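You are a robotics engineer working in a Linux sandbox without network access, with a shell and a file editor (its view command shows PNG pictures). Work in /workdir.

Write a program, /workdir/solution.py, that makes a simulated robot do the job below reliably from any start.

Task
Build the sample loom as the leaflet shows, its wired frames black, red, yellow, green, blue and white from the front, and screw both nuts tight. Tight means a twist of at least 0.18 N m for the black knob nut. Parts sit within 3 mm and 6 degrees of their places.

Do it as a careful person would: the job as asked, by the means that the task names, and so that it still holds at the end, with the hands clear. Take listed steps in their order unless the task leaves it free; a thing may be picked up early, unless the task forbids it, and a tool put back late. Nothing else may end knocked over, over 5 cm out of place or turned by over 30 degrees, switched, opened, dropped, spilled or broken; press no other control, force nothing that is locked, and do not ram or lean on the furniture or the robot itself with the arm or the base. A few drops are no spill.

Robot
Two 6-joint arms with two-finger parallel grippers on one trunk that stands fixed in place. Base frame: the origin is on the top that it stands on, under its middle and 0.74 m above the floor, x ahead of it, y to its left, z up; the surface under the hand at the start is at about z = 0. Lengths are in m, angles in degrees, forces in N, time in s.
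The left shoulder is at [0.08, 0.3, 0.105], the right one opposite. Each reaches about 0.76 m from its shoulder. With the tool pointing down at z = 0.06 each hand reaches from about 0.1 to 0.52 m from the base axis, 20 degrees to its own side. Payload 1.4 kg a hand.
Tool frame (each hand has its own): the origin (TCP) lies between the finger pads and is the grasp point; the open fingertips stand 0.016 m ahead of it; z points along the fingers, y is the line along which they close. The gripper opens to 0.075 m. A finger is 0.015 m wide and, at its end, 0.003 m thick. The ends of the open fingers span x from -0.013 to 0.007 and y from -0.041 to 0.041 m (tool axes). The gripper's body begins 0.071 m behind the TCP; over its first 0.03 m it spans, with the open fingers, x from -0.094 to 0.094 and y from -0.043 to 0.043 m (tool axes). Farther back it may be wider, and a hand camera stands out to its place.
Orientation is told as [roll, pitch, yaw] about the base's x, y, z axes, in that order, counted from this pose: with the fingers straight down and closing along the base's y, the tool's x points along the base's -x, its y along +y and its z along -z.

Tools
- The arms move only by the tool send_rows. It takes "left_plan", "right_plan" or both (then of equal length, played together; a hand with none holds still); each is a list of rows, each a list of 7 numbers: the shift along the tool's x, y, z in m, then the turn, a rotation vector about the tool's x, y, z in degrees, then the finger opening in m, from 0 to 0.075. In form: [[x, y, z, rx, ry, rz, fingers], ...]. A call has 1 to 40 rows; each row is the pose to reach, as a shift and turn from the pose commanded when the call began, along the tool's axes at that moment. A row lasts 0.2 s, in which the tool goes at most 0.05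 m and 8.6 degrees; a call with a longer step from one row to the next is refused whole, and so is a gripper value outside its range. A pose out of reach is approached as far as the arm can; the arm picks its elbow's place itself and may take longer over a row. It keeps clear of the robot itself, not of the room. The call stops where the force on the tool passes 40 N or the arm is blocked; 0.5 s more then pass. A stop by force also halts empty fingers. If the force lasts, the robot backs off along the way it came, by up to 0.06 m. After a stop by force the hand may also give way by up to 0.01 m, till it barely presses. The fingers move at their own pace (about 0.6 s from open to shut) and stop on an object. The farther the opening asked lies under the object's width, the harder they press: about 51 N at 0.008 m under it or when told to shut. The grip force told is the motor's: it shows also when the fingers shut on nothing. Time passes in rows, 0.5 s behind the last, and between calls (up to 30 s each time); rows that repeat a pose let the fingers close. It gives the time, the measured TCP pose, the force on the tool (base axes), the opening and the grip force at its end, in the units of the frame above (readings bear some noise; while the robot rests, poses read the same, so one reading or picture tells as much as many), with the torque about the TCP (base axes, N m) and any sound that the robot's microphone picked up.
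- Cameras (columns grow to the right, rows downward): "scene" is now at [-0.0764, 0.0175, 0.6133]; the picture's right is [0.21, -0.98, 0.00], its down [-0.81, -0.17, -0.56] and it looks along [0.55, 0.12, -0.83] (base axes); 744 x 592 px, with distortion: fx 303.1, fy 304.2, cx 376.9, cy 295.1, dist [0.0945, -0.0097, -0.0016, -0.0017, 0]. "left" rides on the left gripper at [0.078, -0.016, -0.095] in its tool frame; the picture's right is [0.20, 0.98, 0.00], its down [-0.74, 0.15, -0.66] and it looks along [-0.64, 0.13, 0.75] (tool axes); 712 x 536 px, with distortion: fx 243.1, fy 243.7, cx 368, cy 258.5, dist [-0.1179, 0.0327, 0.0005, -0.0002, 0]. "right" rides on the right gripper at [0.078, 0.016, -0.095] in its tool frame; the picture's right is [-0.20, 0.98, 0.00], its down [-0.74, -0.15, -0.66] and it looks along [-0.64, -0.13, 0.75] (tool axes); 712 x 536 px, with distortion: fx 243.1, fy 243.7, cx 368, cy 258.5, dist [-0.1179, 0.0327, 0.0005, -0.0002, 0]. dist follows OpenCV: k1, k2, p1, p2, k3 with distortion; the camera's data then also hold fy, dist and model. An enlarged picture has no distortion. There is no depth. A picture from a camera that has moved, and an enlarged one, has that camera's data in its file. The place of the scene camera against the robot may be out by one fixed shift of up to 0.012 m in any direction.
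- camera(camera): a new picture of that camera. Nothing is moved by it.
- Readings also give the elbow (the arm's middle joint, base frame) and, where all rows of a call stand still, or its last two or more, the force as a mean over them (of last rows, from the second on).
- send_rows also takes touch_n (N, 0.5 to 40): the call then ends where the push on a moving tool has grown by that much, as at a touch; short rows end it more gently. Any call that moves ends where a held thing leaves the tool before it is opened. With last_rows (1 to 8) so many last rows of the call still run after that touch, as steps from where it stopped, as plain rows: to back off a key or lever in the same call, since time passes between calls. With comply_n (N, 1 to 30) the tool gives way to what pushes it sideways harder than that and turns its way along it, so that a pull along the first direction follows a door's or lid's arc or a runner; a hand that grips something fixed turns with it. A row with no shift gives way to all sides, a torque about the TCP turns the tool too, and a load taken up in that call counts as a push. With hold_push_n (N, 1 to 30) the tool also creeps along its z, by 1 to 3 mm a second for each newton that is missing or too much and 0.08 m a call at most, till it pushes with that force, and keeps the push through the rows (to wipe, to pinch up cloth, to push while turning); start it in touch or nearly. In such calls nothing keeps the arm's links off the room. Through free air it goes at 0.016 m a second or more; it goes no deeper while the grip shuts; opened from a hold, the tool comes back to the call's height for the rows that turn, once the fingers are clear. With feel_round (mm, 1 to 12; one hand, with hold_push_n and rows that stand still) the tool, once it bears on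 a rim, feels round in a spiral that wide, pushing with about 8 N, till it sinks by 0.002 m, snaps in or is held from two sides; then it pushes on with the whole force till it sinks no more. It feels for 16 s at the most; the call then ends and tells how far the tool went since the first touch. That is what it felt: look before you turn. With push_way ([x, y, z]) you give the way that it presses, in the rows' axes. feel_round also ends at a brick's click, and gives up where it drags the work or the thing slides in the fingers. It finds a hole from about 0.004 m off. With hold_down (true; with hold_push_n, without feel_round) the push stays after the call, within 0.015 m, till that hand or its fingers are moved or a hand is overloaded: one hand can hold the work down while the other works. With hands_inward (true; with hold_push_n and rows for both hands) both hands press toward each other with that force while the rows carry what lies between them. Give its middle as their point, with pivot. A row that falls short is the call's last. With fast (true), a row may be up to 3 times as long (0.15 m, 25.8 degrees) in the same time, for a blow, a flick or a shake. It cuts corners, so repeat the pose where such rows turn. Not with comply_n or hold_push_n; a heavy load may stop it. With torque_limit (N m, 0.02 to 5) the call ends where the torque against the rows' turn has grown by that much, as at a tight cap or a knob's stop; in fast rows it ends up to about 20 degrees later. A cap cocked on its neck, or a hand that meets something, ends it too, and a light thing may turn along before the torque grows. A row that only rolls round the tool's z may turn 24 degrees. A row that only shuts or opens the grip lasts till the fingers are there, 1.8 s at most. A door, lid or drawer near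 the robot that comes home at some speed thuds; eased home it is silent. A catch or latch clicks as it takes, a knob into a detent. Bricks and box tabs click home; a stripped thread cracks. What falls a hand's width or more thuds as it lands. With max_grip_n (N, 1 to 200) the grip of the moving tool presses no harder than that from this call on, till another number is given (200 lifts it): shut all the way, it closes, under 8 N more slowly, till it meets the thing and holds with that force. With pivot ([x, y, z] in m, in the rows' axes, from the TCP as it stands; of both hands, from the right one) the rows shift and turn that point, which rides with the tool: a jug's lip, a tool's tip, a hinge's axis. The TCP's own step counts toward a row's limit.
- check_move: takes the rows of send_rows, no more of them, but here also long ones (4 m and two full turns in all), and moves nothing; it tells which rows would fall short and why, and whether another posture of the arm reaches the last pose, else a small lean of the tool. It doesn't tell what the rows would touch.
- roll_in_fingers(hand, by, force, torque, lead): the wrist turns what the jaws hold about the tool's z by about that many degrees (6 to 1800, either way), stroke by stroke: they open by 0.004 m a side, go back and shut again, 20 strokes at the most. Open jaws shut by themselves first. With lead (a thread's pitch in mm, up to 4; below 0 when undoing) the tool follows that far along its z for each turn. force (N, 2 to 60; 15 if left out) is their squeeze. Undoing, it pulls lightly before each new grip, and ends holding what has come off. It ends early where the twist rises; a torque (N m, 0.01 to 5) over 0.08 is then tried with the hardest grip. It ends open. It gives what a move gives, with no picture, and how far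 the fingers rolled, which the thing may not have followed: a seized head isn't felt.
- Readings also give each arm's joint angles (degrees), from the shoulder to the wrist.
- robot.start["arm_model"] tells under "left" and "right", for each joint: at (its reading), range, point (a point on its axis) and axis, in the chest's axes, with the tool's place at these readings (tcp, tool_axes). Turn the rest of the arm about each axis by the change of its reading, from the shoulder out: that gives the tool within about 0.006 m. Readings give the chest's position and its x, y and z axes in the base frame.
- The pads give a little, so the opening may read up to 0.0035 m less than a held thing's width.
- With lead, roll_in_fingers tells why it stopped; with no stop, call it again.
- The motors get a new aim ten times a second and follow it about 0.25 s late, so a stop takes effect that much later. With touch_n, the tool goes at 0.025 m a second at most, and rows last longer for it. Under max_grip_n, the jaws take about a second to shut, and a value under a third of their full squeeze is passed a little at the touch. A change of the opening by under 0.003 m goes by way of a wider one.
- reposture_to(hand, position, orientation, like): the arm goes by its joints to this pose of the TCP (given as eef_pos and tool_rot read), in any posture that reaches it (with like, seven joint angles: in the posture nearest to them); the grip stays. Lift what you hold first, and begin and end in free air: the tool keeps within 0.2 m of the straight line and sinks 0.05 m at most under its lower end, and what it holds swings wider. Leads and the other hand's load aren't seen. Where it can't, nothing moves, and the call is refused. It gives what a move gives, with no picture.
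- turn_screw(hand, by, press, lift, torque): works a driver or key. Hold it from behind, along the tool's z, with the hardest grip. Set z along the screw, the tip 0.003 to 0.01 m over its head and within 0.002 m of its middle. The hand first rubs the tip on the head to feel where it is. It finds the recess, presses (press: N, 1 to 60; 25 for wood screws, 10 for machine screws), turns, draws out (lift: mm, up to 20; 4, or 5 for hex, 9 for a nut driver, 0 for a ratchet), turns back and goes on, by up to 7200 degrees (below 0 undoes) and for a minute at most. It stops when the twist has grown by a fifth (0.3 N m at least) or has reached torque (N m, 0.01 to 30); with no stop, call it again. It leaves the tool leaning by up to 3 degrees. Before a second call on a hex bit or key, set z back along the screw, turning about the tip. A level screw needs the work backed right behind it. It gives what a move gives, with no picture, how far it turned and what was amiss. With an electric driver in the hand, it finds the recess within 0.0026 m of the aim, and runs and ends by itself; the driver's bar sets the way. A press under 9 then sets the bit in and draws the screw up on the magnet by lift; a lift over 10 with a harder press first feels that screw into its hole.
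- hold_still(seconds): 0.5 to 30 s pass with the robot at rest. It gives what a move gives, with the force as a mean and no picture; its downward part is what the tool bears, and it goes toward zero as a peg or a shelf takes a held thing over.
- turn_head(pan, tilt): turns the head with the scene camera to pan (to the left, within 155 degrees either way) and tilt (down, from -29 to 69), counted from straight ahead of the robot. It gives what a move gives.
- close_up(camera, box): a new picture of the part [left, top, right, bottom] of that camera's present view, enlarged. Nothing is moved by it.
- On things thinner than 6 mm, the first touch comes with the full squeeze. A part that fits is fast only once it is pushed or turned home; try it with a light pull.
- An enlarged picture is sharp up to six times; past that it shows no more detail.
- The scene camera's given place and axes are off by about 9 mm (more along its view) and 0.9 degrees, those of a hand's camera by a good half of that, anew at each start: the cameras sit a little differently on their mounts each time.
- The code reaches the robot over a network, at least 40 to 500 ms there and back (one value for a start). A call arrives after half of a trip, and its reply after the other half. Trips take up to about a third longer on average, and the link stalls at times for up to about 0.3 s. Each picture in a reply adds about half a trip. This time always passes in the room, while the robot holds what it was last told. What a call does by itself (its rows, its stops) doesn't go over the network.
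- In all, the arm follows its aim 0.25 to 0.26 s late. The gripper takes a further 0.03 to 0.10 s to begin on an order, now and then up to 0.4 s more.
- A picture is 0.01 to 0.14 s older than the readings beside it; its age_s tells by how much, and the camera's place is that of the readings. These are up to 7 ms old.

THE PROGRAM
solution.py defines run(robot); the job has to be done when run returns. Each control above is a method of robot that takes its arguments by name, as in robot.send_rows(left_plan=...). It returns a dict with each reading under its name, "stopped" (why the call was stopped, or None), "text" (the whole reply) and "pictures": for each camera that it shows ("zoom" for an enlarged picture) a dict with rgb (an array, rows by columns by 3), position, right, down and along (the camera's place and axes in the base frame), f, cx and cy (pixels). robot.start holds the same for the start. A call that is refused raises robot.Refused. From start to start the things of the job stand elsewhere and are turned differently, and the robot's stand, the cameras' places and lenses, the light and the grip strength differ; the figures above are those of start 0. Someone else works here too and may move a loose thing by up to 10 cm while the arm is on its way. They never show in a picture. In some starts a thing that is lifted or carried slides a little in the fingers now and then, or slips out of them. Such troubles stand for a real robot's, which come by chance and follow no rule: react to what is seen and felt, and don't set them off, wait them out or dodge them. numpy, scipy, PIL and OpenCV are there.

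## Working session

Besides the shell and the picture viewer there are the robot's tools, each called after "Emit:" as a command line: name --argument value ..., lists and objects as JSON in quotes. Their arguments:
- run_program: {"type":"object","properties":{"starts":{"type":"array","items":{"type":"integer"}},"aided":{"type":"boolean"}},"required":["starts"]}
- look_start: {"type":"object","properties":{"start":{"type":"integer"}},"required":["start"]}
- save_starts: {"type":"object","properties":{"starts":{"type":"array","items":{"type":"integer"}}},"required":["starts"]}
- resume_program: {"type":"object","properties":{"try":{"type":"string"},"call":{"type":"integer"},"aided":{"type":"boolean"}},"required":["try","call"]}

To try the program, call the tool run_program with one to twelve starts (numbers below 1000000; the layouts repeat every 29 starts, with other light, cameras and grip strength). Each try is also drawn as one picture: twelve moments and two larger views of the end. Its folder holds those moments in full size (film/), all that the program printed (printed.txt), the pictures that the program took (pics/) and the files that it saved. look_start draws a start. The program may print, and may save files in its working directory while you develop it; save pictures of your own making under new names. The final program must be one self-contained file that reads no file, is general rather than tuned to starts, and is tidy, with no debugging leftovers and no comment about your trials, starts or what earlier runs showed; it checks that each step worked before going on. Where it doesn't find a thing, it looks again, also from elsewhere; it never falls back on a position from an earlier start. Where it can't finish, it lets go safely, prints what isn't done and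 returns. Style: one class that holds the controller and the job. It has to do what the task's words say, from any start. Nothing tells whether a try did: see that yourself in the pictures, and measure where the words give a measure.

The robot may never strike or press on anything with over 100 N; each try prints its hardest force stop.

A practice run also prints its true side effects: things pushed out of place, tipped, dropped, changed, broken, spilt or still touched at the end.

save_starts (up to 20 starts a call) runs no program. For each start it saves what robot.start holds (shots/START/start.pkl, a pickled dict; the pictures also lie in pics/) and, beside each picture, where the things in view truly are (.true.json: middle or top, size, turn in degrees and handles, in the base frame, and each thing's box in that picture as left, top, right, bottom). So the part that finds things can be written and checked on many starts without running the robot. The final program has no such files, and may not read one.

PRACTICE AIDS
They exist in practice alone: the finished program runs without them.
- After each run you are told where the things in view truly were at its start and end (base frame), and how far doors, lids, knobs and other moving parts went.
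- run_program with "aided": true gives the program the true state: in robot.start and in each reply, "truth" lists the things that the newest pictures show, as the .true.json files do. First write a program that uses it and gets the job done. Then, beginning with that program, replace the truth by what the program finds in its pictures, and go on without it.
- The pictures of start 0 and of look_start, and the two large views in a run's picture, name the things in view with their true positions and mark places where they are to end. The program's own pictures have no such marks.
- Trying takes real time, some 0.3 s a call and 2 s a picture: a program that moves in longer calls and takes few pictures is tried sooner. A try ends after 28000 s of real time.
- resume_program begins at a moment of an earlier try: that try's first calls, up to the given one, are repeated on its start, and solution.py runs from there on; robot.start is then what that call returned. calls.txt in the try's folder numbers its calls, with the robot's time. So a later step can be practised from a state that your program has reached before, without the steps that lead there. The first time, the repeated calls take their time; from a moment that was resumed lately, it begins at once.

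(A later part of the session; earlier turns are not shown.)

```bash
cd /workdir; cat src/d_vision.py src/e_search.py
```

```text
# ---------------------------------------------------------------- fitting shapes to pictures

LUMA = np.array([0.3, 0.5, 0.2], 'f4')
LOG_COLOURS = np.log(np.array(list(COLOURS.values())) + 15.0)
REACH = 7
THIN = 0
FEWEST_EDGES = 8


def make_body(name, T, shape=None, parent=None):
    """Something with a pose on its parent. Its slots and lever tie that pose to the shared covariance."""
    return SimpleNamespace(name=name, T=T, shape=shape, parent=parent, slots=np.zeros(0, int), lever=np.eye(6))


def place_of(body):
    return body.T if body.parent is None else place_of(body.parent) @ body.T


def lineage(body):
    return [] if body is None else [body] + lineage(body.parent)


def camera_pose(picture):
    axes = Rotation.from_matrix(np.c_[picture['right'], picture['down'], picture['along']])
    return pose(picture['position'], axes.as_matrix())


def make_shot(picture, camera):
    return SimpleNamespace(
        image=picture['rgb'].astype('f4'), camera=camera, blurred={},
        focal=np.array([picture['f'], picture.get('fy', picture['f'])]),
        centre=np.array([picture['cx'], picture['cy']]), dist=picture.get('dist', np.zeros(5)),
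        size=np.array(picture['rgb'].shape[1::-1]))


def pixels(shot, points, camera=None):
    """Where points of the base frame lie in a picture; those out of view lie far outside it."""
    camera = place_of(shot.camera) if camera is None else camera
    local = (points - camera[:3, 3]) @ camera[:3, :3]
    flat = local[..., :2] / np.maximum(local[..., 2:], 1e-3)
    flat *= np.minimum(1, 2.4 / np.maximum(np.linalg.norm(flat, axis=-1, keepdims=True), 1e-9))
    x, y = flat[..., 0], flat[..., 1]
    k1, k2, p1, p2, k3 = shot.dist
    r = x * x + y * y
    grow = 1 + r * (k1 + r * (k2 + r * k3))
    bent = np.stack([x * grow + 2 * p1 * x * y + p2 * (r + 2 * x * x),
                     y * grow + p1 * (r + 2 * y * y) + 2 * p2 * x * y], -1)
    return bent * shot.focal + shot.centre


def in_picture(shot, spots, border=4):
    return ((spots > border) & (spots < shot.size - 1 - border)).all(-1)


def colours_at(shot, spots, blur):
    if blur not in shot.blurred:
        shot.blurred[blur] = cv2.GaussianBlur(shot.image, (0, 0), blur)
    grid = spots.reshape(len(spots), -1, 2).astype('f4')
    found = cv2.remap(shot.blurred[blur], grid, None, cv2.INTER_LINEAR, borderMode=cv2.BORDER_REPLICATE)
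    return found.reshape(spots.shape[:-1] + (3,))


def contour(edges, T, eye):
    """The edge samples as they show from a point: places, outward ways, directions, and which face it."""
    eye = (eye - T[:3, 3]) @ T[:3, :3]
    sight = edges.points - eye
    sight -= edges.along * (sight * edges.along).sum(1, keepdims=True)
    across = unit(np.cross(edges.along, sight))
    front1, front2 = (edges.n1 * sight).sum(1) < 0, (edges.n2 * sight).sum(1) < 0
    out = unit(edges.n1 + edges.n2)
    rim = front1 != front2
    out[rim] = (across * np.sign((across * out).sum(1, keepdims=True)))[rim]
    curved = edges.kind == ROUND
    sine = np.minimum(edges.radius / np.maximum(np.linalg.norm(sight, axis=1), 1e-6), 0.9)[:, None]
    out[curved] = (across * np.sqrt(1 - sine ** 2) - unit(sight) * sine)[curved]
    fronting = curved | np.where(edges.kind == CONCAVE, front1 & front2, front1 | front2)
    return carry(T, edges.points + out * edges.radius[:, None]), out @ T[:3, :3].T, edges.along @ T[:3, :3].T, fronting


def visible_edges(shot, targets, scenery, scale, most=600):
    """Sample points on the targets' edges that the camera sees, with the change of colour to expect."""
    eye = place_of(shot.camera)[:3, 3]
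    rows = []
    for index, body in enumerate(targets):
        edges = body.shape.edges
        points, out, along, fronting = contour(edges, place_of(body), eye)
        spots = pixels(shot, points)
        stretch = np.linalg.norm(pixels(shot, points + along * edges.length[:, None]) - spots, axis=1)
        stretch *= fronting & in_picture(shot, spots)
        run = np.cumsum(stretch)
        keep = np.flatnonzero(np.diff(run // max(2 + 1.5 * scale, run[-1] / (2 * most)), prepend=0) > 0)
        rows.append((points[keep], out[keep], along[keep], np.full(len(keep), index), keep,
                     edges.number[keep] + 1000 * index, edges.kind[keep], edges.slack[keep]))
    points, out, along, owner, sample, edge, kind, slack = [np.concatenate(column) for column in zip(*rows)]
    bodies = [(body.shape, place_of(body)) for body in scenery]
    sight = points + out * (slack[:, None] + 0.2 * MM) - eye
    length = np.linalg.norm(sight, axis=1)
    seen = cast(eye, unit(sight), bodies)[0] > length - 0.3 * MM
    points, along, owner, sample, edge, kind, slack, length = [
        a[seen] for a in (points, along, owner, sample, edge, kind, slack, length)]
    spots = pixels(shot, points)
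    across = unit(np.cross(along, points - eye))
    normal = unit(pixels(shot, points + along * 1e-5) - spots)[:, ::-1] * [1, -1]
    zoom = ((pixels(shot, points + across * 1e-5) - spots) * normal).sum(1) / 1e-5
    step = across * (np.sign(zoom) * np.maximum(1.2 * scale / (np.abs(zoom) + 1), slack))[:, None]
    (far1, stuff1, face1, _), (far2, stuff2, face2, _) = [
        cast(eye, unit(points + sign * step - eye), bodies) for sign in (1, -1)]
    change = LOG_COLOURS[stuff1] - LOG_COLOURS[stuff2]
    brighter = change @ LUMA
    tint = change - change.mean(1, keepdims=True)
    tint = 2.0 * unit(tint) * np.minimum(1, np.linalg.norm(tint, axis=1, keepdims=True) / 0.2)
    lean = np.clip(brighter / 0.9 + 0.45 * (face1[:, 2] - face2[:, 2]), -1, 1)
    distinct = (stuff1 != stuff2) | ((face1 * face2).sum(1) < 0.9) | (np.abs(far1 - far2) > 6 * MM)
    keep = distinct & (np.minimum(far1, far2) > length - 0.012 - 8 * np.linalg.norm(step, axis=1))
    crowd = np.bincount(edge[keep], minlength=edge.max(initial=0) + 1)[edge]
    weight = np.where(kind == CONCAVE, 0.5, 1.0) / np.sqrt(1 + crowd / 8)
    if THIN:
        weight /= np.maximum(1, cKDTree(spots[keep]).query_ball_point(spots, THIN * scale, return_length=True) / (THIN / 1.5))
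    local = np.zeros_like(points)
    for index, body in enumerate(targets):
        local[owner == index] = carry(inverse(place_of(body)), points[owner == index])
    return SimpleNamespace(
        local=local[keep], owner=owner[keep], sample=sample[keep], normal=normal[keep], weight=weight[keep],
        zoom=np.abs(zoom[keep]), unsigned=(1 / (1 + np.abs(lean)))[keep].astype('f4'),
        signed=(tint + (lean / (1 + np.abs(lean)))[:, None] * LUMA)[keep].astype('f4'))


def edge_motion(shot, marks, targets, free):
    """The samples' pixels, and how these move with the whitened steps of the free bodies."""
    points = np.zeros_like(marks.local)
    for index, body in enumerate(targets):
        points[marks.owner == index] = carry(place_of(body), marks.local[marks.owner == index])
    spots = pixels(shot, points)
    slope = np.stack([pixels(shot, points + way * 1e-6) - spots for way in np.eye(3)], -1) / 1e-6
    motion = 0
    for body, root in free:
        T = place_of(body)
        sign = np.array([any(b is body for b in lineage(t)) for t in targets], float)[marks.owner]
        sign -= any(b is body for b in lineage(shot.camera))
        shift = slope @ T[:3, :3] * sign[:, None, None]
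        motion = motion + np.concatenate([shift, np.cross(carry(inverse(T), points)[:, None], shift)], -1) @ root
    return spots, motion


def edge_response(change, marks, rows=slice(None)):
    """How well relative changes of colour (sample, place, colour) agree with the edge expected."""
    return np.abs(change @ LUMA) * marks.unsigned[rows, None] + np.einsum('npc,nc->np', change, marks.signed[rows])


def saturate(response):
    response = np.maximum(response, 0) ** 2
    return response / (response + 0.12 ** 2)


def edge_candidates(shot, marks, spots, scale):
    """The best few edges across each sample: their offsets in pixels and their strengths."""
    steps = np.arange(-REACH - 2, REACH + 3) * scale
    tangent = marks.normal[:, ::-1] * [1, -1]
    grid = (spots[:, None, None] + steps[:, None, None] * marks.normal[:, None, None]
            + np.array([-1.5, 0, 1.5])[:, None] * scale * tangent[:, None, None])
    profile = colours_at(shot, grid, 0.6 * scale).mean(2)
    level = profile.mean(1, keepdims=True) + 15
    response = edge_response((profile[:, 2:] - profile[:, :-2]) / level, marks) * 1.5
    before, here, after = response[:, :-2], response[:, 1:-1], response[:, 2:]
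    strength = saturate(here) * ((here > before) & (here >= after))
    offset = steps[2:-2] + scale * 0.5 * (after - before) / np.maximum(2 * here - before - after, 1e-6)
    best = np.argsort(-strength, axis=1)[:, :3]
    return np.take_along_axis(offset, best, 1), np.take_along_axis(strength, best, 1)


def fit(shot, targets, scenery, cov, rng, beam=6):
    """Finds the poses of the uncertain bodies and the camera that lay the targets' edges on the picture's.

    Nothing is changed. The result tells the share of the outline that found an edge, the poses, and
    the step and covariance of the shared estimate; it is None if too little is in view.
    """
    chains = [b for body in targets + [shot.camera] for b in lineage(body)]
    bodies = list({id(b): b for b in chains if len(b.slots)}.values())
    shared = np.hstack([cov[:, b.slots] @ b.lever.T for b in bodies])
    values, vectors = np.linalg.eigh(np.vstack([b.lever @ shared[b.slots] for b in bodies]))
    vectors, deviations = vectors[:, values > 1e-11], np.sqrt(values[values > 1e-11])
    free = list(zip(bodies, np.split(vectors * deviations, len(bodies))))
    before = [body.T for body in bodies]

    def move(state):
        for (body, root), T in zip(free, before):
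            body.T = T @ nudge(root @ state)

    def outline(state, scale):
        move(state)
        return visible_edges(shot, targets, scenery, scale)

    def settle(state, marks, scale, widths):
        move(state)
        spots, motion = edge_motion(shot, marks, targets, free)
        found, strength = edge_candidates(shot, marks, spots, scale)
        slope, blur = np.einsum('na,nak->nk', marks.normal, motion), np.hypot(0.8 * scale, 0.15 * MM * marks.zoom)
        step = np.zeros(len(state))
        for width in widths:
            near = strength * np.exp(-0.5 * ((found - (slope @ step)[:, None]) / (width * blur[:, None])) ** 2)
            share = near / (near.sum(1, keepdims=True) + 0.25) * (marks.weight / blur ** 2 / width)[:, None]
            normal = np.eye(len(state)) + slope.T @ (slope * share.sum(1)[:, None])
            step = np.linalg.solve(normal, slope.T @ (share * found).sum(1) - state)
        state = state + step
        support = marks.weight @ near.max(1) / (marks.weight.sum() + 3)
        return SimpleNamespace(state=state, support=support, score=support - 0.002 * (state @ state), normal=normal)

    def search():
        rest = np.zeros(len(deviations))
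        marks = outline(rest, 1)
        if len(marks.owner) < FEWEST_EDGES:
            return None
        doubt = np.sqrt(np.median((edge_motion(shot, marks, targets, free)[1] ** 2).sum((1, 2))))
        ladder = 2 ** np.arange(int(np.clip(np.log2(doubt / 4), 0, 2)), -1, -1)
        coarse = outline(rest, ladder[0]) if ladder[0] > 1 else marks
        coarse = coarse if len(coarse.owner) >= FEWEST_EDGES else marks
        guesses = [rest] + likely_states(shot, coarse, *edge_motion(shot, coarse, targets, free), ladder[0],
                                         int(np.clip(12 * doubt ** 2, 300, 12000)), beam if doubt > 2.5 else 1, rng)
        for scale in ladder:
            fits = []
            for state in guesses:
                own = outline(state, scale) if len(ladder) > 1 else marks
                if len(own.owner) >= FEWEST_EDGES:
                    first = settle(state, own, scale, np.geomspace(3, 1.3, 8))
                    fits.append(settle(first.state, own, scale, np.geomspace(1.8, 1, 8)))
            fits.sort(key=lambda f: -f.score)
            guesses = [f.state for f in fits[:max(2, len(fits) // 2)]]
        marks = outline(guesses[0], 1) if guesses else None
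        if marks is None or len(marks.owner) < FEWEST_EDGES:
            return None
        result = settle(guesses[0], marks, 1, np.geomspace(1.5, 1, 10))
        gain = shared @ vectors / deviations
        result.step, result.count = gain @ result.state, len(marks.owner)
        result.cov = cov - gain @ (np.eye(len(rest)) - np.linalg.inv(result.normal)) @ gain.T
        return result

    outcome = search()
    move(np.zeros(len(deviations)))
    return outcome


def likely_states(shot, marks, spots, motion, scale, trials, wanted, rng):
    """Tries random steps of the bodies and returns the best few that differ from each other."""
    states = rng.standard_normal((trials, motion.shape[-1])) * rng.uniform(0.3, 1.3, (trials, 1))
    rows = np.unique(np.linspace(0, len(spots) - 1, 200).astype(int))
    moved = (spots[rows, :, None] + motion[rows] @ states.T).transpose(0, 2, 1).astype('f4')
    one, other = [colours_at(shot, moved + sign * 1.5 * scale * marks.normal[rows, None].astype('f4'), 0.8 * scale)
                  for sign in BOTH]
    found = saturate(0.6 * edge_response((one - other) / ((one + other) / 2 + 15), marks, rows))
    scores = marks.weight[rows] @ found / marks.weight[rows].sum() - 0.002 * (states ** 2).sum(1)
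    shifts, best = moved[::10].transpose(1, 0, 2) / scale, []
    for _ in range(wanted):
        best.append(scores.argmax())
        scores[np.linalg.norm(shifts - shifts[best[-1]], axis=2).mean(1) < 2.5] = -9
    return list(states[best])


# ---------------------------------------------------------------- searching a picture

def projection(shot):
    """The matrix that takes points of the base frame into an undistorted picture."""
    return np.vstack([np.c_[np.diag(shot.focal), shot.centre], [0, 0, 1]]) @ inverse(place_of(shot.camera))[:3]


def overhead(shot, scenery, points, pitch):
    """The picture as if the camera looked straight down, and a mask of where it shows none of the scenery."""
    eye = place_of(shot.camera)[:3, 3]
    flat = (points - eye)[:, :2] * [1, -1] * eye[2] / np.maximum(eye[2] - points[:, 2:], 0.4 * eye[2]) / pitch
    view = SimpleNamespace(camera=make_body('overhead', pose(eye, rot('x', 180))), blurred={}, dist=np.zeros(5),
                           focal=np.full(2, eye[2] / pitch), centre=8 - flat.min(0), size=np.ptp(flat, axis=0).astype(int) + 16)
    warp = projection(shot)[:, :3] @ np.linalg.inv(projection(view)[:, :3])
    blur = max(0.5, 0.4 * shot.focal[0] * pitch / np.linalg.norm(points.mean(0) - eye))
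    view.image = cv2.warpPerspective(cv2.GaussianBlur(shot.image, (0, 0), blur), warp, tuple(view.size),
                                     flags=cv2.INTER_LINEAR | cv2.WARP_INVERSE_MAP, borderMode=cv2.BORDER_REPLICATE)
    grid = np.stack(np.meshgrid(*[(np.arange(size // 4) + 0.5) * size / (size // 4) for size in view.size]), -1)
    rays = unit(np.c_[(grid.reshape(-1, 2) - view.centre) / view.focal * [1, -1], -np.ones(grid.size // 2)])
    clear = (cast(eye, rays, [(b.shape, place_of(b)) for b in scenery])[3] < 0) & in_picture(shot, pixels(shot, eye + rays))
    return view, cv2.resize(clear.reshape(grid.shape[:2]).astype('f4'), tuple(view.size))


def spot(shot, shape, rests, scenery, centre, half, step=0.004):
    """Lays a shape's outline on an undistorted picture, in each way of resting, at each place of a grid.

    Returns the best poses round the centre with their scores, the best first.
    """
    reach = carry(np.array(rests), shape.corners).reshape(-1, 3)
    reach = np.array([reach.min(0), reach.max(0)]) + np.outer((-1, 1), [*half, 0])
    view, mask = overhead(shot, scenery, centre + np.array(list(itertools.product(*reach.T))), 0.45 * step)
    levels = np.log(cv2.GaussianBlur(view.image, (0, 0), 0.6) + 15)
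    slopes = [cv2.Sobel(levels, -1, *way, scale=0.3) for way in ((1, 0), (0, 1))]
    project, ways, answers = projection(view), {}, {}

    def answer(way, unsigned, *signed):
        if way not in ways:
            cos, sin = np.cos(way * np.pi / 8), np.sin(way * np.pi / 8)
            ways[way] = (cv2.addWeighted(slopes[0], cos, slopes[1], sin, 0),
                         np.abs(cv2.addWeighted(slopes[0], -sin, slopes[1], cos, 0) @ LUMA))
        across, askew = ways[way]
        response = np.abs(across @ LUMA) * (unsigned / 4) + across @ (np.array(signed, 'f4') / 4) - askew
        return (cv2.dilate(saturate(response), np.ones((3, 3))) - 0.15) * mask

    size = tuple((2 * np.asarray(half) / step + 1).astype(int))
    corner = np.array([-half[0], -half[1], 0])
    best, which = np.zeros(size[::-1], 'f4'), np.zeros(size[::-1], int)
    for index, rest in enumerate(rests):
        body = make_body('sought', pose(centre) @ rest, shape)
        marks = visible_edges(view, [body], [body], 0.7, 60)
        if len(marks.owner) < FEWEST_EDGES:
            continue
        rows = np.searchsorted(np.cumsum(marks.weight), (np.arange(48) + 0.5) / 48 * marks.weight.sum())
        keys = np.c_[np.arctan2(marks.normal[:, 1], marks.normal[:, 0]) * 8 / np.pi, 4 * marks.unsigned, 4 * marks.signed]
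        total = np.zeros_like(best)
        for key, point in zip(map(tuple, np.round(keys[rows]).tolist()), carry(body.T, marks.local[rows]) + corner):
            if key not in answers:
                answers[key] = answer(*key)
            grid = np.c_[project[:, :2] * step, project @ np.r_[point, 1]]
            total += cv2.warpPerspective(answers[key], grid, size, flags=cv2.INTER_NEAREST | cv2.WARP_INVERSE_MAP)
        which[total > best], best = index, np.maximum(best, total)
    rows, columns = np.nonzero((best == cv2.dilate(best, np.ones((7, 7)))) & (best > 4))
    found = [(best[r, c] / 48, pose(centre + corner + [c * step, r * step, 0]) @ rests[which[r, c]])
             for r, c in zip(rows, columns)]
    return sorted(found, key=lambda entry: -entry[0])[:40]


def colour_misfit(shot, body, scenery, rng):
    """How far a thing's hue, taken against the table's, is from its drawing's."""
    eye, T = place_of(shot.camera)[:3, 3], place_of(body)
    near = rng.uniform(body.shape.low, body.shape.high, (300, 3))
    points = carry(T, np.vstack([near, near + rng.normal(0, 0.05, near.shape)]))
    points = points[in_picture(shot, pixels(shot, points))]
    _, material, _, met = cast(eye, unit(points - eye), [(b.shape, place_of(b)) for b in [body] + scenery])
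    if min((met == 0).sum(), (met < 0).sum()) < 10:
        return 0.0
    excess = np.log(colours_at(shot, pixels(shot, points), 0.8) + 15) - LOG_COLOURS[material]
    return np.std(np.median(excess[met == 0], axis=0) - np.median(excess[met < 0], axis=0))


def top_colour(shot, T):
    """The colour, as logarithms, along the top bar of a wired frame."""
    points = np.array([(0, y, z) for y, z in ((-45, 62), (-30, 62), (30, 62), (45, 62), (-5, 82), (5, 82))]) * MM
    return np.log(np.median(colours_at(shot, pixels(shot, carry(T, points)), 0.8), axis=0) + 15)


def name_colours(colours):
    """The frames' names for six colours, whatever the light's own colour."""
    expected = LOG_COLOURS[[MATERIALS.index(name) for name in FRAMES]]
    misfit = ((colours - colours.mean(0))[:, None] - (expected - expected.mean(0))) @ (np.eye(3) - 0.2)
    return [FRAMES[index] for index in linear_sum_assignment((misfit ** 2).sum(-1))[1]]
```

```bash
cd /workdir; cat src/f1_grips.py src/f2_paths.py src/g_robot.py
```

```text
# ---------------------------------------------------------------- grips

def holds(name):
    """Where a part can be pinched: place, heading of the tool, width, height of the fingertips' lowest corner, cost."""
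    if name == 'side':
        return [((x, 0, z), 0, 12, z - 12, abs(x) * 0.02 + (103 - z) * 0.01) for x in (-32, -16, 0, 16, 32) for z in (103, 85)]
    if name in FRAMES:
        return [((0, 0, 72), 90, 6, 64, 0), ((0, 0, 68), 90, 6, 55, 0), ((0, 0, 73), 0, 22, 65, 0.6)]
    if name == 'nut':
        return [((0, 0, 2), 0, 29, -4, 0)]
    width, reach, depths = {'bar': (16, 45, (5,)), 'rail': (40, 60, (3.5,)), 'cloth': (22.6, 30, (8, 5.5, 3.5)),
                            'warp': (28, 30, (9, 6, 3.5))}[name]
    return [((0, y, 1), 90, width, -depth, abs(y) * 0.03 + (depths[0] - depth) * 0.4)
            for y in np.linspace(-reach, reach, 7) for depth in depths]


def symmetries(name):
    """Turns that leave a part as it is, as far as gripping and fitting it go, and what each costs."""
    rolls = range(-40, 41, 8) if name in ('cloth', 'warp') else (0,)
    turns = list(itertools.product(range(0, 360, 10 if name == 'nut' else 180), rolls))
    return np.array([offset(yaw=yaw, pitch=roll) for yaw, roll in turns]), np.array([0.02 * abs(roll) for _, roll in turns])


def make_grips(name, shape, mount):
    """The tool's poses, in a part's frame, in which the fingers hold it and nothing else of the hand meets it."""
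    grips = []
    for place, yaw, width, lowest, cost in holds(name):
        tilts = np.arange(-35, 61, 5)
        tools = tool_pose(np.zeros(3), yaw, tilts)
        tips, pads = carry(tools, np.array([(-3.9, 0, 16), (6.1, 0, 16)]) * MM), carry(tools, np.array([(0, 0, 9)]) * MM)
        tools[:, :2, 3] = np.array(place[:2]) * MM - pads[:, 0, :2]
        tools[:, 2, 3] = lowest * MM - tips[..., 2].min(1)
        fingers, housing = hand_balls(mount, (width + 2) * MM)
        clear = ((clearance(tools, fingers, [(shape, pose())], False) > 0)
                 & (clearance(tools, housing, [(shape, pose())], False) > 4 * MM))
        costs = cost + 0.015 * np.abs(tilts - 10) + 0.08 * np.maximum(0, tilts - 45)
        grips.append(SimpleNamespace(tools=tools[clear], width=width * MM, costs=costs[clear]))
    return [grip for grip in grips if len(grip.tools)]


def withdrawn(tools, distance):
    """Tool poses moved up, but square to the fingers' closing line, so that these pass a part on both sides."""
    closing = tools[..., :3, 1]
    way = unit([0, 0, 1] - closing * closing[..., 2:])
    return pose(tools[..., :3, 3] + way * np.asarray(distance)[..., None] / np.maximum(way[..., 2:], 0.5), tools[..., :3, :3])


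def height_to_clear(tools, shape, T):
    """How far the tool has to rise for its fingertips to be well above a part."""
    tips = carry(tools, np.array([(0, 0, 0.016)]))[..., 0, 2]
    return np.clip(carry(T, shape.corners)[:, 2].max() + 0.022 - tips, 0.025, 0.09)


# ---------------------------------------------------------------- paths

JOINT_LEVERS = np.array([0.4, 0.45, 0.35, 0.25, 0.22, 0.13]) * DEG


def joint_distance(a, b):
    """Roughly how far the hand travels between two postures."""
    return np.linalg.norm((a - b) * JOINT_LEVERS, axis=-1)


def joint_line(a, b, step):
    return np.linspace(a, b, int(joint_distance(a, b) / step) + 2)[1:]


def plan_path(hand, start, goal, room, rng):
    """Postures to pass on the way to the goal, as far from things as can be had; None if there is no way."""
    at_start, at_goal = room(np.array([start, goal])) - 1.5 * MM
    lifted = [joint_angles(hand, raised(forward(hand, q), h)) for q in (start, goal) for h in (0.03, 0.06, 0.1, 0.15)]
    for margin in (0.03, 0.018, 0.01, 0.005):
        def passable(a, b):
            line = joint_line(a, b, max(0.012, margin))
            needed = np.minimum(at_start + 0.2 * joint_distance(line, start), at_goal + 0.2 * joint_distance(line, goal))
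            return (room(line) >= np.minimum(needed, margin)).all()

        if passable(start, goal):
            return [goal]
        middles = start + (goal - start) * rng.uniform(-0.2, 1.2, (240, 1)).clip(0, 1)
        vias = np.vstack([lifted, middles + rng.standard_normal((240, 6)) * rng.uniform(3, 26, (240, 1))])
        vias = vias[(leeway(vias) > 1) & (forward(hand, vias)[:, 0, 3] < 0.66)]
        vias = vias[room(vias) >= np.minimum(margin, max(at_start, at_goal) + 0.005)]
        lengths = (joint_distance(start, vias)[:, None] + joint_distance(vias[:, None], vias) + joint_distance(vias, goal)
                   + 0.03 * (1 - np.eye(len(vias))))
        leaves, arrives, tries = {}, {}, 0
        for i, j in zip(*np.unravel_index(np.argsort(lengths, axis=None), lengths.shape)):
            if i not in leaves:
                leaves[i] = passable(start, vias[i])
            if leaves[i] and j not in arrives:
                arrives[j] = passable(vias[j], goal)
            if leaves[i] and arrives[j]:
                if i == j or passable(vias[i], vias[j]):
                    return [vias[i], goal] if i == j else [vias[i], vias[j], goal]
                tries += 1
            if tries > 60 or lengths[i, j] > joint_distance(start, goal) + 0.012 / margin:
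                break
    return None


def rows_between(start, poses, shift=0.046, turn=8.0):
    """The poses with as many more between them as keep each step within a row's limits."""
    rows = []
    for T in poses:
        step = gap(start, T)
        count = int(max(np.linalg.norm(step[:3]) / shift, np.linalg.norm(step[3:]) / DEG / turn)) + 1
        rows.extend(between(start, T, np.arange(1, count + 1) / count))
        start = T
    return np.array(rows)


def best_correction(lever, error):
    """The joint step that best removes a scaled error, given that each joint that moves stops a little off."""
    best, least = np.zeros(6), error @ error
    for chosen in itertools.product((0.0, 1.0), repeat=6):
        used = lever * chosen
        step = np.linalg.solve(used.T @ used + 0.3 * np.eye(6), used.T @ error)
        cost = ((error - used @ step) ** 2).sum() + ((used * STOP_SCATTER) ** 2).sum() + 0.3 * step @ step
        if cost < least and np.abs(step[np.array(chosen) > 0]).min(initial=1) > 0.05:
            best, least = step, cost
    return best


# ---------------------------------------------------------------- the controller and the job

class Setback(Exception):
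    """A step did not work out as planned."""


PARKED = np.array([112, 20, 55, 82, 0, 0])
ARM_ERRORS = np.array([[1.0, 1.0, 1.0, 2.0, 2.5, 3.5], [0, 0.4, 0.5, 1.5, 1.5, 0.5], [0.06] * 6])
BACKLASH = np.array([-0.12, 0, 0, 0, -0.05, -0.05])
ARM_RESIDUAL = spread(1.2, 0.3)
SLIDES = np.array([1, 0, 1, 0, 1, 0])
SIDE_PLAY = spread([0.35, 0.35, 0.1], [0.5, 0.06, 0.12])
KIT = ('base', 'leaflet', 'full rack', 'side', 'side', 'warp', 'cloth', 'rail', 'bar', 'bar', 'nut', 'nut', 'stand')
STEPS = ([('side', offset(y=side * GROOVE, z=16)) for side in (-1, 1)]
         + [('warp', offset(80, z=51)), ('cloth', offset(-80, z=51)), ('bar', offset(111, z=68)), ('bar', offset(-111, z=68))]
         + [(name, offset(x, z=46)) for name, x in reversed(list(zip(FRAMES, SLOTS)))]
         + [('rail', offset(z=137))] + [('nut', offset(y=side * STUD, z=151)) for side in (-1, 1)])
ENTRY = {'warp': 45, 'cloth': 45, 'bar': 20, 'rail': 24, 'nut': 12, **dict.fromkeys(FRAMES, 85)}
STROKE, PITCH, LIGHT_GRIP, TIGHT = 100, 1.25 * MM, 11, 0.36
RAISED = {'side': 3.0, 'leaflet': 3.0}
USUAL_TURNS = {'base': 15, 'full rack': 9, 'stand': 9, 'leaflet': 9, 'side': 12, 'nut': 0}
SURE = {'cloth': 0.4, 'stand': 0.42, 'bar': 0.55, 'rail': 0.55, 'nut': 0.55}


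class LoomBuilder:
    """Keeps one estimate of the arms, the cameras and the things on the table, and builds the loom with it."""

    def __init__(self, robot):
        self.robot, self.rng, self.kit = robot, np.random.default_rng(0), make_kit()
        self.cov, self.tracked, self.lenses = np.zeros((0, 0)), [], {}
        self.things = [make_body('mast', pose(), self.kit['mast'])]
        self.things += [make_body('foot', pose(place), self.kit['foot']) for place in FOOT.values()]
        self.base, self.job, self.marks, self.lost = None, None, [], []
        self.head = self.add_camera('scene', None, spread(9, 0.9))
        self.arms = [self.add_arm(hand) for hand in SIDE]
        self.sense(robot.start)

    # ------------------------------------------------------------ the estimate

    def track(self, body, cov):
        """Takes a body into the estimate, or forgets what was known of it."""
        if not len(body.slots):
            body.slots = len(self.cov) + np.arange(len(cov))
            self.cov = np.pad(self.cov, (0, len(cov)))
            self.tracked.append(body)
        self.cov[body.slots], self.cov[:, body.slots] = 0, 0
        self.cov[np.ix_(body.slots, body.slots)] = cov
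        return body

    def loosen(self, body, cov):
        self.cov[np.ix_(body.slots[-6:], body.slots[-6:])] += cov

    def fade(self, body, kept, cov):
        """Forgets a share of what was known of a body's pose."""
        slots = body.slots[-6:]
        self.cov[slots] *= np.reshape(kept, (-1, 1))
        self.cov[:, slots] *= kept
        self.loosen(body, cov)

    def accept(self, result):
        self.cov = (result.cov + result.cov.T) / 2
        for body in self.tracked:
            body.T = body.T @ nudge(body.lever @ result.step[body.slots])
        for arm in self.arms:
            fitted = arm.tool.T
            arm.errors = arm.errors + result.step[arm.tool.slots[:-6]].reshape(3, 6)
            self.pose_arm(arm)
            arm.residual = gap(forward(arm.hand, arm.joints), fitted)
            arm.tool.T = fitted

    def motion(self, body, T):
        """How a frame at T that rides on the body moves, in its own axes, with each figure of the estimate."""
        lever = np.zeros((6, len(self.cov)))
        for link in lineage(body):
            if len(link.slots):
                lever[:, link.slots] += adjoint(inverse(T) @ place_of(link)) @ link.lever
        return lever

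    def doubt(self, body, other, T):
        """The deviations of a frame at T on one body against another body."""
        lever = self.motion(body, T) - self.motion(other, T)
        return np.sqrt(np.abs(np.diag(lever @ self.cov @ lever.T)))

    def put(self, body, T, cov, parent=None):
        body.T, body.parent, body.lever = T if parent is None else inverse(place_of(parent)) @ T, parent, np.eye(6)
        self.track(body, cov)

    def put_as_seen(self, body, T, camera):
        """Sets a thing on the table where a camera shows it, and as wrong as that camera is."""
        self.put(body, T, np.zeros((6, 6)))
        sight = carry(inverse(T), place_of(camera)[None, :3, 3])[0]
        lever = np.diag([1.0, 1, 0, 0, 0, 1])
        lever[:2, 2] = -sight[:2] / sight[2]
        lever = lever @ self.motion(camera, T)
        self.cov[body.slots] = lever @ self.cov
        self.cov[:, body.slots] = self.cov @ lever.T
        self.loosen(body, spread([4, 4, RAISED.get(body.name, 0.2)], [0.15, 0.15, 2.5]))

    def add_camera(self, name, parent, cov):
        picture = self.robot.start['pictures'][name]
        T = camera_pose(picture) if parent is None else inverse(parent.T) @ camera_pose(picture)
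        camera = self.track(make_body(name, T, parent=parent), cov)
        self.lenses[name] = make_shot(picture, camera)
        return camera

    def add_arm(self, hand):
        """An arm's errors are, for each joint, an offset, a sag under its weight and a backlash."""
        T = read_pose(self.robot.start, hand)
        tool = self.track(make_body(hand, T, self.kit['palm']), np.diag(np.r_[ARM_ERRORS.ravel() ** 2, np.diag(ARM_RESIDUAL)]))
        return SimpleNamespace(
            hand=hand, tool=tool, camera=self.add_camera(hand, tool, spread([4.5, 4.5, 5.5], 0.4)),
            fingers=[make_body('finger', pose(), self.kit[hand, side], tool) for side in BOTH],
            limbs=[make_body('limb', pose(), self.kit['limb']) for _ in range(2)],
            aim=T, read=joint_angles(hand, T), way=np.zeros(6), play=JOINT_PLAY.copy(), droop=np.zeros(6),
            errors=np.array([np.zeros(6), np.zeros(6), BACKLASH]), residual=np.zeros(6),
            opening=OPEN, width=OPEN, load=None, parked=False, synced=False)

    def pose_arm(self, arm):
        causes = np.array([np.ones(6), weight_on_joints(arm.hand, arm.read), arm.way])
        arm.joints = arm.read + (arm.errors * causes).sum(0)
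        points, _, T = arm_chain(arm.hand, arm.joints)
        arm.tool.T = T @ nudge(arm.residual)
        slope = jacobian(arm.hand, arm.joints) * DEG
        arm.tool.lever = np.hstack([slope * cause for cause in causes] + [np.eye(6)])
        for finger, side in zip(arm.fingers, BOTH):
            finger.T = pose((0, side * arm.width / 2, 0))
        for limb, a, b in zip(arm.limbs, points[1:], points[2:]):
            limb.T = facing(a, b)

    def sense(self, reply):
        """Follows the arms by their readings; what the arms' errors do not explain fades as they move."""
        self.reply = reply
        for arm in self.arms:
            read = joint_angles(arm.hand, read_pose(reply, arm.hand))
            moved, arm.read, arm.width = read - arm.read, read, reply[arm.hand + '_grip_width']
            arm.way = np.clip(arm.way + moved / 0.14, -1, 1)
            kept = np.exp(-np.linalg.norm(moved) / 20)
            arm.residual = arm.residual * kept
            self.fade(arm.tool, kept, (1 - kept ** 2) * ARM_RESIDUAL)
            self.pose_arm(arm)

    def call(self, control, **arguments):
        self.sense(getattr(self.robot, control)(**arguments))
        return self.reply

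    # ------------------------------------------------------------ moving

    def postures(self, arm, tools):
        return joint_angles(arm.hand, tools @ inverse(nudge(arm.residual)))

    def obstacles(self, arm, *ignored):
        others = [body for other in self.arms if other is not arm for body in (other.tool, *other.limbs)]
        return [(body.shape, place_of(body)) for body in self.things + others
                if not any(body is b for b in (arm.load, *ignored))]

    def room(self, arm, joints, balls, obstacles):
        """How far the hand, as the balls fill it, and the forearm stay from things in each posture."""
        points, _, tools = arm_chain(arm.hand, joints)
        forearms = facing(points[:, 2], points[:, 3])
        return np.minimum(clearance(tools, balls, obstacles), clearance(forearms, FOREARM_BALLS, obstacles) + 0.005)

    def send(self, arm, poses, **options):
        """Plays poses as rows. Returns False if the arm was stopped or could not get there."""
        rows = rows_between(arm.aim, poses, *((0.13, 23.0) if options.get('fast') else ()))
        while len(rows):
            turned = np.cumsum(np.linalg.norm(gap(np.concatenate([[arm.aim], rows[:-1]]), rows)[:, 3:], axis=1))
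            part, rows = np.split(rows, [min(40, np.searchsorted(turned, 170 * DEG))])
            steps = gap(arm.aim, part)
            plan = np.c_[steps[:, :3], steps[:, 3:] / DEG, np.full(len(part), arm.opening)]
            reply = self.call('send_rows', **{arm.hand + '_plan': plan.tolist()}, **options)
            arm.aim, arm.parked = part[-1], False
            if reply['stopped'] or any('out of reach' in key for key in reply):
                arm.aim, arm.synced = read_pose(reply, arm.hand), False
                return False
        return True

    def follow(self, arm, path, free=True, **options):
        """Leads the arm through postures. Each joint is told as much more as its friction will hold it back."""
        start, last, aim = arm.read, arm.joints.copy(), joint_angles(arm.hand, arm.aim)
        behind, way, aims = aim - start - arm.droop, np.zeros(6), []
        for joints in path:
            going = np.abs(joints - last) > 0.04
            way = np.where(going, np.sign(joints - last), way)
            read = joints - (arm.errors * [np.ones(6), weight_on_joints(arm.hand, joints), way]).sum(0)
            lead = np.maximum(arm.play, np.minimum(way * behind, arm.play + 0.3) * (np.abs(read - start) < 0.5) * free)
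            if not aims and len(path) > 1:
                aims.append(np.where(going & (way * behind < 0.7 * arm.play), start + arm.droop + 0.7 * way * arm.play, aim))
            aim, last = np.where(going, read + arm.droop + way * lead, aim), np.where(going, joints, last)
            aims.append(aim)
        aims = np.clip(aims, JOINT_LOW - [2, 2, 8, 2, 2, 2], JOINT_HIGH + 2)
        arrived = self.send(arm, forward(arm.hand, aims), **options)
        if arrived and free and arm.synced:
            surplus = (aim - arm.read - arm.droop - way * arm.play) * (way * arm.way > 0.9) * (np.abs(arm.read - start) > 0.12)
            arm.play = np.clip(arm.play + 0.3 * way * surplus, 0.4 * JOINT_PLAY, 2 * JOINT_PLAY)
            arm.droop = np.clip(arm.droop + 0.2 * surplus, -JOINT_PLAY, JOINT_PLAY)
        return arrived

    def glide(self, arm, tools, pace=5.0, free=True, **options):
        """Moves the true tool along straight lines, by so many millimetres a row."""
        path = self.postures(arm, rows_between(arm.tool.T, tools, pace * MM, 0.45 * pace))
        if leeway(path).min() < min(-4, leeway(arm.joints) - 1):
            raise Setback('the way is out of reach')
        return self.follow(arm, path, free, **options)

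    def settle(self, arm, goal, focus, tolerance):
        """Brings a frame that rides on the tool to a goal, as far as the readings tell."""
        for _ in range(7):
            error = gap(arm.tool.T @ focus, goal) / tolerance
            lever = adjoint(inverse(focus)) @ jacobian(arm.hand, arm.joints) * DEG / tolerance[:, None]
            step = best_correction(lever, error)
            if np.abs(error).max() < 1 or not step.any():
                return
            if np.abs(error).max() > 8:
                self.glide(arm, [goal @ inverse(focus)], 10)
            else:
                self.follow(arm, [arm.joints + step])

    def travel(self, arm, goal):
        """Takes the arm, and what it holds, round everything else to a posture."""
        balls, obstacles = np.vstack(hand_balls(arm.camera.T, max(arm.opening, arm.width))), self.obstacles(arm)
        if arm.load is not None:
            balls = np.vstack([balls, np.c_[carry(arm.load.T, arm.load.shape.balls[:, :3]), arm.load.shape.balls[:, 3]]])
        corners = plan_path(arm.hand, arm.joints, goal, lambda q: self.room(arm, q, balls, obstacles), self.rng)
        if corners is None:
            raise Setback('no free way for the arm')
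        path, last = [], arm.joints
        for corner in corners:
            line = joint_line(last, corner, 0.03)
            path += [(last + line[0]) / 2, *line[:-1], (corner + [last, *line][-2]) / 2, corner]
            last = corner
        if not self.follow(arm, path):
            raise Setback('the arm was stopped on its way')

    def sync(self, arm):
        """Makes the pose that the robot holds as commanded known again; for free air only."""
        turn = Rotation.from_matrix(arm.aim[:3, :3] @ DOWN).as_euler('xyz', degrees=True)
        try:
            self.call('reposture_to', hand=arm.hand, position=arm.aim[:3, 3].tolist(), orientation=turn.tolist())
            arm.synced = True
        except self.robot.Refused:
            arm.synced = False

    def park(self, arm):
        if not arm.parked:
            self.travel(arm, PARKED * [SIDE[arm.hand], 1, 1, 1, 1, 1])
            if not arm.synced:
                self.sync(arm)
            arm.parked = True

    def take_up(self, arm):
        """Clears the table for one arm."""
        for other in self.arms:
            if other is not arm:
                self.park(other)
        if not arm.synced:
            self.park(arm)

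    def set_fingers(self, arm, opening, **options):
        arm.opening = float(np.clip(opening, 0, OPEN))
        self.send(arm, [arm.aim], **options)

    # ------------------------------------------------------------ looking

    def scenery(self):
        return self.things + [body for arm in self.arms for body in (arm.tool, *arm.fingers, *arm.limbs)]

    def photograph(self, camera, points, border=12):
        """An enlarged picture that takes in the points, as far as they are in view."""
        lens = self.lenses[camera.name]
        spots = np.clip(pixels(lens, points), 0, lens.size)
        low, high = spots.min(0) - border, spots.max(0) + border
        size = lens.size * np.clip(((high - low) / lens.size).max(), 0.17, 1)
        low = np.clip((low + high - size) / 2, 0, lens.size - size)
        reply = self.robot.close_up(camera=camera.name, box=np.r_[low, low + size].astype(int).tolist())
        if camera.parent is not None:
            self.loosen(camera.parent, spread(0.25, 0.06))
        self.loosen(camera, spread(0.04, 0.012))
        return make_shot(reply['pictures']['zoom'], camera)

    def see(self, shot, targets, enough=0.3):
        """Improves the estimate by a picture of the targets. Returns whether they were seen."""
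        result = fit(shot, targets, self.scenery(), self.cov, self.rng)
        if result is None or result.score < enough:
            return False
        self.accept(result)
        return True

    def find(self, body, views, any_turn=False):
        """Searches pictures, each with its centre and half size on the table, for a thing that rests there."""
        turn = 90 if any_turn and body.name != 'nut' else USUAL_TURNS.get(body.name, 90)
        rests = [offset(z=body.shape.rest / MM, yaw=yaw) for yaw in np.arange(-turn, turn + 1, 3)]
        others = [b for b in self.scenery() if b is not body]
        found = [(score, T, shot) for shot, *area in views for score, T in spot(shot, body.shape, rests, others, *area)]
        taken = [(b.shape, place_of(b)) for b in self.things if b is not body and b.name != 'stand']
        found = [entry for entry in sorted(found, key=lambda entry: -entry[0])
                 if clearance(entry[1][None], body.shape.balls, taken, False)[0] > -2.5 * MM]
        before, best = (body.T, body.parent, self.cov.copy()), None
        for score, T, shot in found[:4]:
            if best is not None and score < 0.8 * found[0][0]:
                break
            self.put_as_seen(body, T, shot.camera)
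            result = fit(shot, [body], others + [body], self.cov, self.rng, 2)
            if result is not None and result.count >= 20:
                result.score -= 2 * max(0, colour_misfit(shot, body, others, self.rng) - 0.12) * (body.name in ('cloth', 'warp'))
                if result.score > (best[1].score if best else SURE.get(body.name, 0.45)):
                    best = T, result
        if best is None:
            body.T, body.parent, self.cov = before
            return False
        body.T = best[0]
        self.accept(best[1])
        return True
```

```bash
cd /workdir; cat src/h_look.py src/i_plan.py
```

```text
    def calibrate_mounts(self):
        """Finds how each camera sits on its hand by the open fingers in the first pictures."""
        for arm in self.arms:
            self.see(self.lenses[arm.hand], arm.fingers)

    def overview(self):
        """Enlarged pictures of the whole table from the head, with both arms out of the way."""
        for arm in self.arms:
            self.park(arm)
        centres, half = [np.array([0.36, y, 0]) for y in (-0.26, 0.17, 0.6)], np.array([0.33, 0.23])
        corners = np.array([(x, y, 0) for x in BOTH for y in BOTH]) * np.r_[half + [0, 0.04], 0]
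        return [(self.photograph(self.head, centre + corners, 0), centre, half) for centre in centres]

    def look_from(self, arm, centre, turn=0.0):
        """Brings a hand's camera over a place of the table and returns a view of it, or None."""
        self.take_up(arm)
        way = centre[:2] - FOOT[arm.hand][:2]
        bearing = np.arctan2(way[1], way[0]) / DEG + turn
        tools = np.array([tool_pose(centre * [1, 1, 0] + rot('z', bearing + yaw) @ [-back, 0, z], bearing + yaw, tilt)
                          for yaw in (0, 30, -30) for back in (0.06, 0.12, 0.18, 0.24) for z in (0.19, 0.23)
                          for tilt in (0, 10, 20, 30)])
        joints, cameras = self.postures(arm, tools), tools @ arm.camera.T
        sight = unit(centre - cameras[:, :3, 3])
        aimed = (sight * (cameras @ offset(roll=14))[:, :3, 2]).sum(1)
        cost = sight[:, 2] - 3 * aimed + np.linalg.norm(centre - cameras[:, :3, 3], axis=1)
        balls = np.vstack(hand_balls(arm.camera.T, OPEN))
        cost[(leeway(joints) < 4) | (self.room(arm, joints, balls, self.obstacles(arm)) < 0.02)] = np.inf
        if np.isinf(cost.min()):
            return None
        if arm.load is None:
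            arm.opening = OPEN
        self.travel(arm, joints[cost.argmin()])
        half = np.array([0.15, 0.15])
        corners = np.array([(x, y, 0) for x in BOTH for y in BOTH]) * np.r_[half + 0.04, 0]
        return self.photograph(arm.camera, centre + corners, 0), centre * [1, 1, 0], half

    def add_thing(self, name):
        body = self.track(make_body(name, pose(), self.kit[name]), np.zeros((6, 6)))
        body.seated, body.shunned = False, []
        return body

    def search(self, views, any_turn=False):
        """Looks for the things that are lost, and takes in those that show."""
        for body in list(self.lost):
            if self.find(body, views, any_turn):
                self.lost = [b for b in self.lost if b is not body]
                self.things.append(body)
                if body.name == 'full rack':
                    self.name_frames(body, min(views, key=lambda view: np.linalg.norm(view[1] - body.T[:3, 3]))[0])

    def name_frames(self, rack, shot):
        rack.name, rack.shape = 'rack', self.kit['rack']
        places = [rack.T @ offset(x=x, z=6) for x in RACK_SLOTS]
        for name, T in zip(name_colours(np.array([top_colour(shot, T) for T in places])), places):
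            self.things.append(self.add_thing(name))
            self.put(self.things[-1], T, spread([0.4, 1.5, 0.3], [0.3, 1.2, 0.3]), rack)

    def hunt(self, wanted):
        """Looks for lost things from the head and then from the hands, until none of the wanted names is lost."""
        def missing():
            return [body for body in self.lost if body.name in wanted]

        if missing():
            views = self.overview()
            self.search(views)
            if missing():
                self.search(views, True)
        last = [body.T[:3, 3] for body in missing() if body.T[:3, 3].any()]
        hidden = [place_of(body)[:3, 3] + [0.06, 0.08, 0] for body in self.things if body.name in ('side', 'base', 'rack')]
        grid = [np.array([x, y, 0]) for y in (0.6, 0.4, 0.15, -0.15, -0.4) for x in (0.22, 0.45)]
        for centre in last + hidden + grid:
            if missing():
                view = self.look_from(self.arms[int(centre[1] < 0)], centre)
                if view is not None:
                    self.search([view], True)
        if missing():
            raise Setback('not found: ' + ', '.join(body.name for body in missing()))

    def survey(self):
        """Finds the kit, then shows the base to each hand, which tells how that arm's readings are off."""
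        self.calibrate_mounts()
        self.lost = [self.add_thing(name) for name in KIT]
        self.base = self.lost[0]
        self.marks.append(self.base)
        self.first_move()
        self.hunt(('base', 'full rack', 'side'))
        for arm in reversed(self.arms):
            for turn in (0, 25, -25):
                view = self.look_from(arm, self.base.T[:3, 3], turn)
                if view is not None and self.see(view[0], [self.base], 0.42):
                    break

    def first_move(self):
        """Lifts both hands clear of what may stand under them, before anything is known."""
        for arm in self.arms:
            if not self.glide(arm, [arm.tool.T @ offset(z=-20), tool_pose(arm.tool.T[:3, 3] + [-0.015, 0, 0.085], 0, 20)], 16):
                raise Setback('the arm cannot rise')

    def inspect(self, arm, part):
        """Takes a close look at a part that is not held. Returns whether it is where it was thought to be."""
        around = carry(place_of(part), part.shape.balls[:, :3])
        shot = self.photograph(arm.camera, self.in_view(arm.camera, around), 25)
        return self.see(shot, [part], 0.3)

    def in_view(self, camera, points):
        shown = in_picture(self.lenses[camera.name], pixels(self.lenses[camera.name], points))
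        return points[shown] if shown.any() else points

    def look_at(self, arm, part):
        """Measures a part against the loom with a hand's camera and the head's. Returns whether both showed."""
        own = carry(place_of(part), part.shape.balls[:, :3])
        near = np.vstack([carry(place_of(body), body.shape.balls[:, :3]) for body in self.marks])
        near = near[np.linalg.norm(near[:, None] - own[::3], axis=2).min(1) < 0.06]
        found = []
        for camera in (arm.camera, self.head):
            shot = self.photograph(camera, self.in_view(camera, np.vstack([own, near])))
            found.append((self.see(shot, self.marks), self.see(shot, [part])))
        return np.any(found, axis=0).all()

    def watch(self, job):
        self.expect_slip(job, 0.3)
        return self.look_at(job.arm, job.part)

    # ------------------------------------------------------------ planning

    def posture_costs(self, arm, stations, opening, obstacles):
        """What each of many ways to stand costs; a way is a tool pose in each of the stations."""
        joints = self.postures(arm, np.array(stations))
        spare = leeway(joints).min(0)
        costs = np.where(spare > 0, 0.12 * np.maximum(0, 20 - spare) + 0.3 * np.maximum(0, 7 - spare), np.inf)
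        fingers, housing = hand_balls(arm.camera.T, opening)
        for tools, postures in zip(stations, joints):
            kept = np.flatnonzero(costs < np.inf)
            if len(kept):
                wide = self.room(arm, postures[kept], housing, obstacles) / MM
                close = np.minimum(clearance(tools[kept], fingers, obstacles, False), clearance(tools[kept], fingers, []) + 0.004) / MM
                crowded = 0.08 * np.maximum(0, 14 - wide) + 0.2 * np.maximum(0, 4 - close) + 0.4 * np.maximum(0, 5 - wide)
                costs[kept] += np.where((wide > 1) & (close > -0.5), crowded, np.inf)
        return costs

    def plan(self, part, start, seat, stations):
        """The best arm and grip to take a part from the start through the stations, told from its seat; or None."""
        turns, turn_costs = symmetries(part.name)
        best = None
        for arm in self.arms:
            obstacles = [(body.shape, place_of(body)) for body in self.things if body is not part]
            for grip in make_grips(part.name, part.shape, arm.camera.T):
                held = (turns[:, None] @ grip.tools).reshape(-1, 4, 4)
                tools = start @ held
                rises = height_to_clear(tools, part.shape, start)
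                taking = self.posture_costs(arm, [tools, withdrawn(tools, rises / 2), withdrawn(tools, rises)],
                                            grip.width + 0.009, obstacles).reshape(len(turns), -1) + turn_costs[:, None]
                if np.isinf(taking.min()):
                    continue
                ways = [seat @ station @ held for station in stations]
                ways.append(withdrawn(ways[-1], height_to_clear(ways[-1], part.shape, seat) - 0.01))
                giving = self.posture_costs(arm, ways, grip.width + 0.004, obstacles) + self.blindness(arm, part, held)
                giving = giving.reshape(len(turns), -1) + turn_costs[:, None]
                costs = grip.costs + taking.min(0) + giving.min(0) + 0.2 * arm.parked
                costs += [sum(2.0 for hand, T in part.shunned if hand == arm.hand and np.abs(T - tool).max() < 0.1)
                          for tool in grip.tools]
                k = costs.argmin()
                if costs[k] < (best.cost if best else np.inf):
                    first, second = turns[taking[:, k].argmin()], turns[giving[:, k].argmin()]
                    best = SimpleNamespace(arm=arm, part=part, cost=costs[k], width=grip.width, hold=grip.tools[k],
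                                           grip=first @ grip.tools[k], turn=first @ inverse(second))
        return best

    def blindness(self, arm, part, tools):
        """A cost for the ends of a held part that the hand's camera would not see."""
        low, high = part.shape.low, part.shape.high
        ends = np.diag(np.arange(3) == np.argmax(high - low)) @ np.array([low, high]).T * 0.87
        ends = ends.T + [0, 0, low[2]]
        lens = self.lenses[arm.hand]
        spots = pixels(lens, carry(inverse(tools @ arm.camera.T), ends), pose())
        return 0.7 * (~in_picture(lens, spots, 25)).sum(1)

    def widest(self, job, tools, most):
        """How wide the fingers can open at the tool poses without coming near other things."""
        obstacles = self.obstacles(job.arm, job.part)
        for extra in np.arange(most, 0.005, -0.002):
            fingers = hand_balls(job.arm.camera.T, job.width + extra)[0]
            if min(clearance(tools, fingers, obstacles, False).min() - 0.003, clearance(tools, fingers, []).min()) > 0:
                break
        return min(OPEN, job.width + extra)
```

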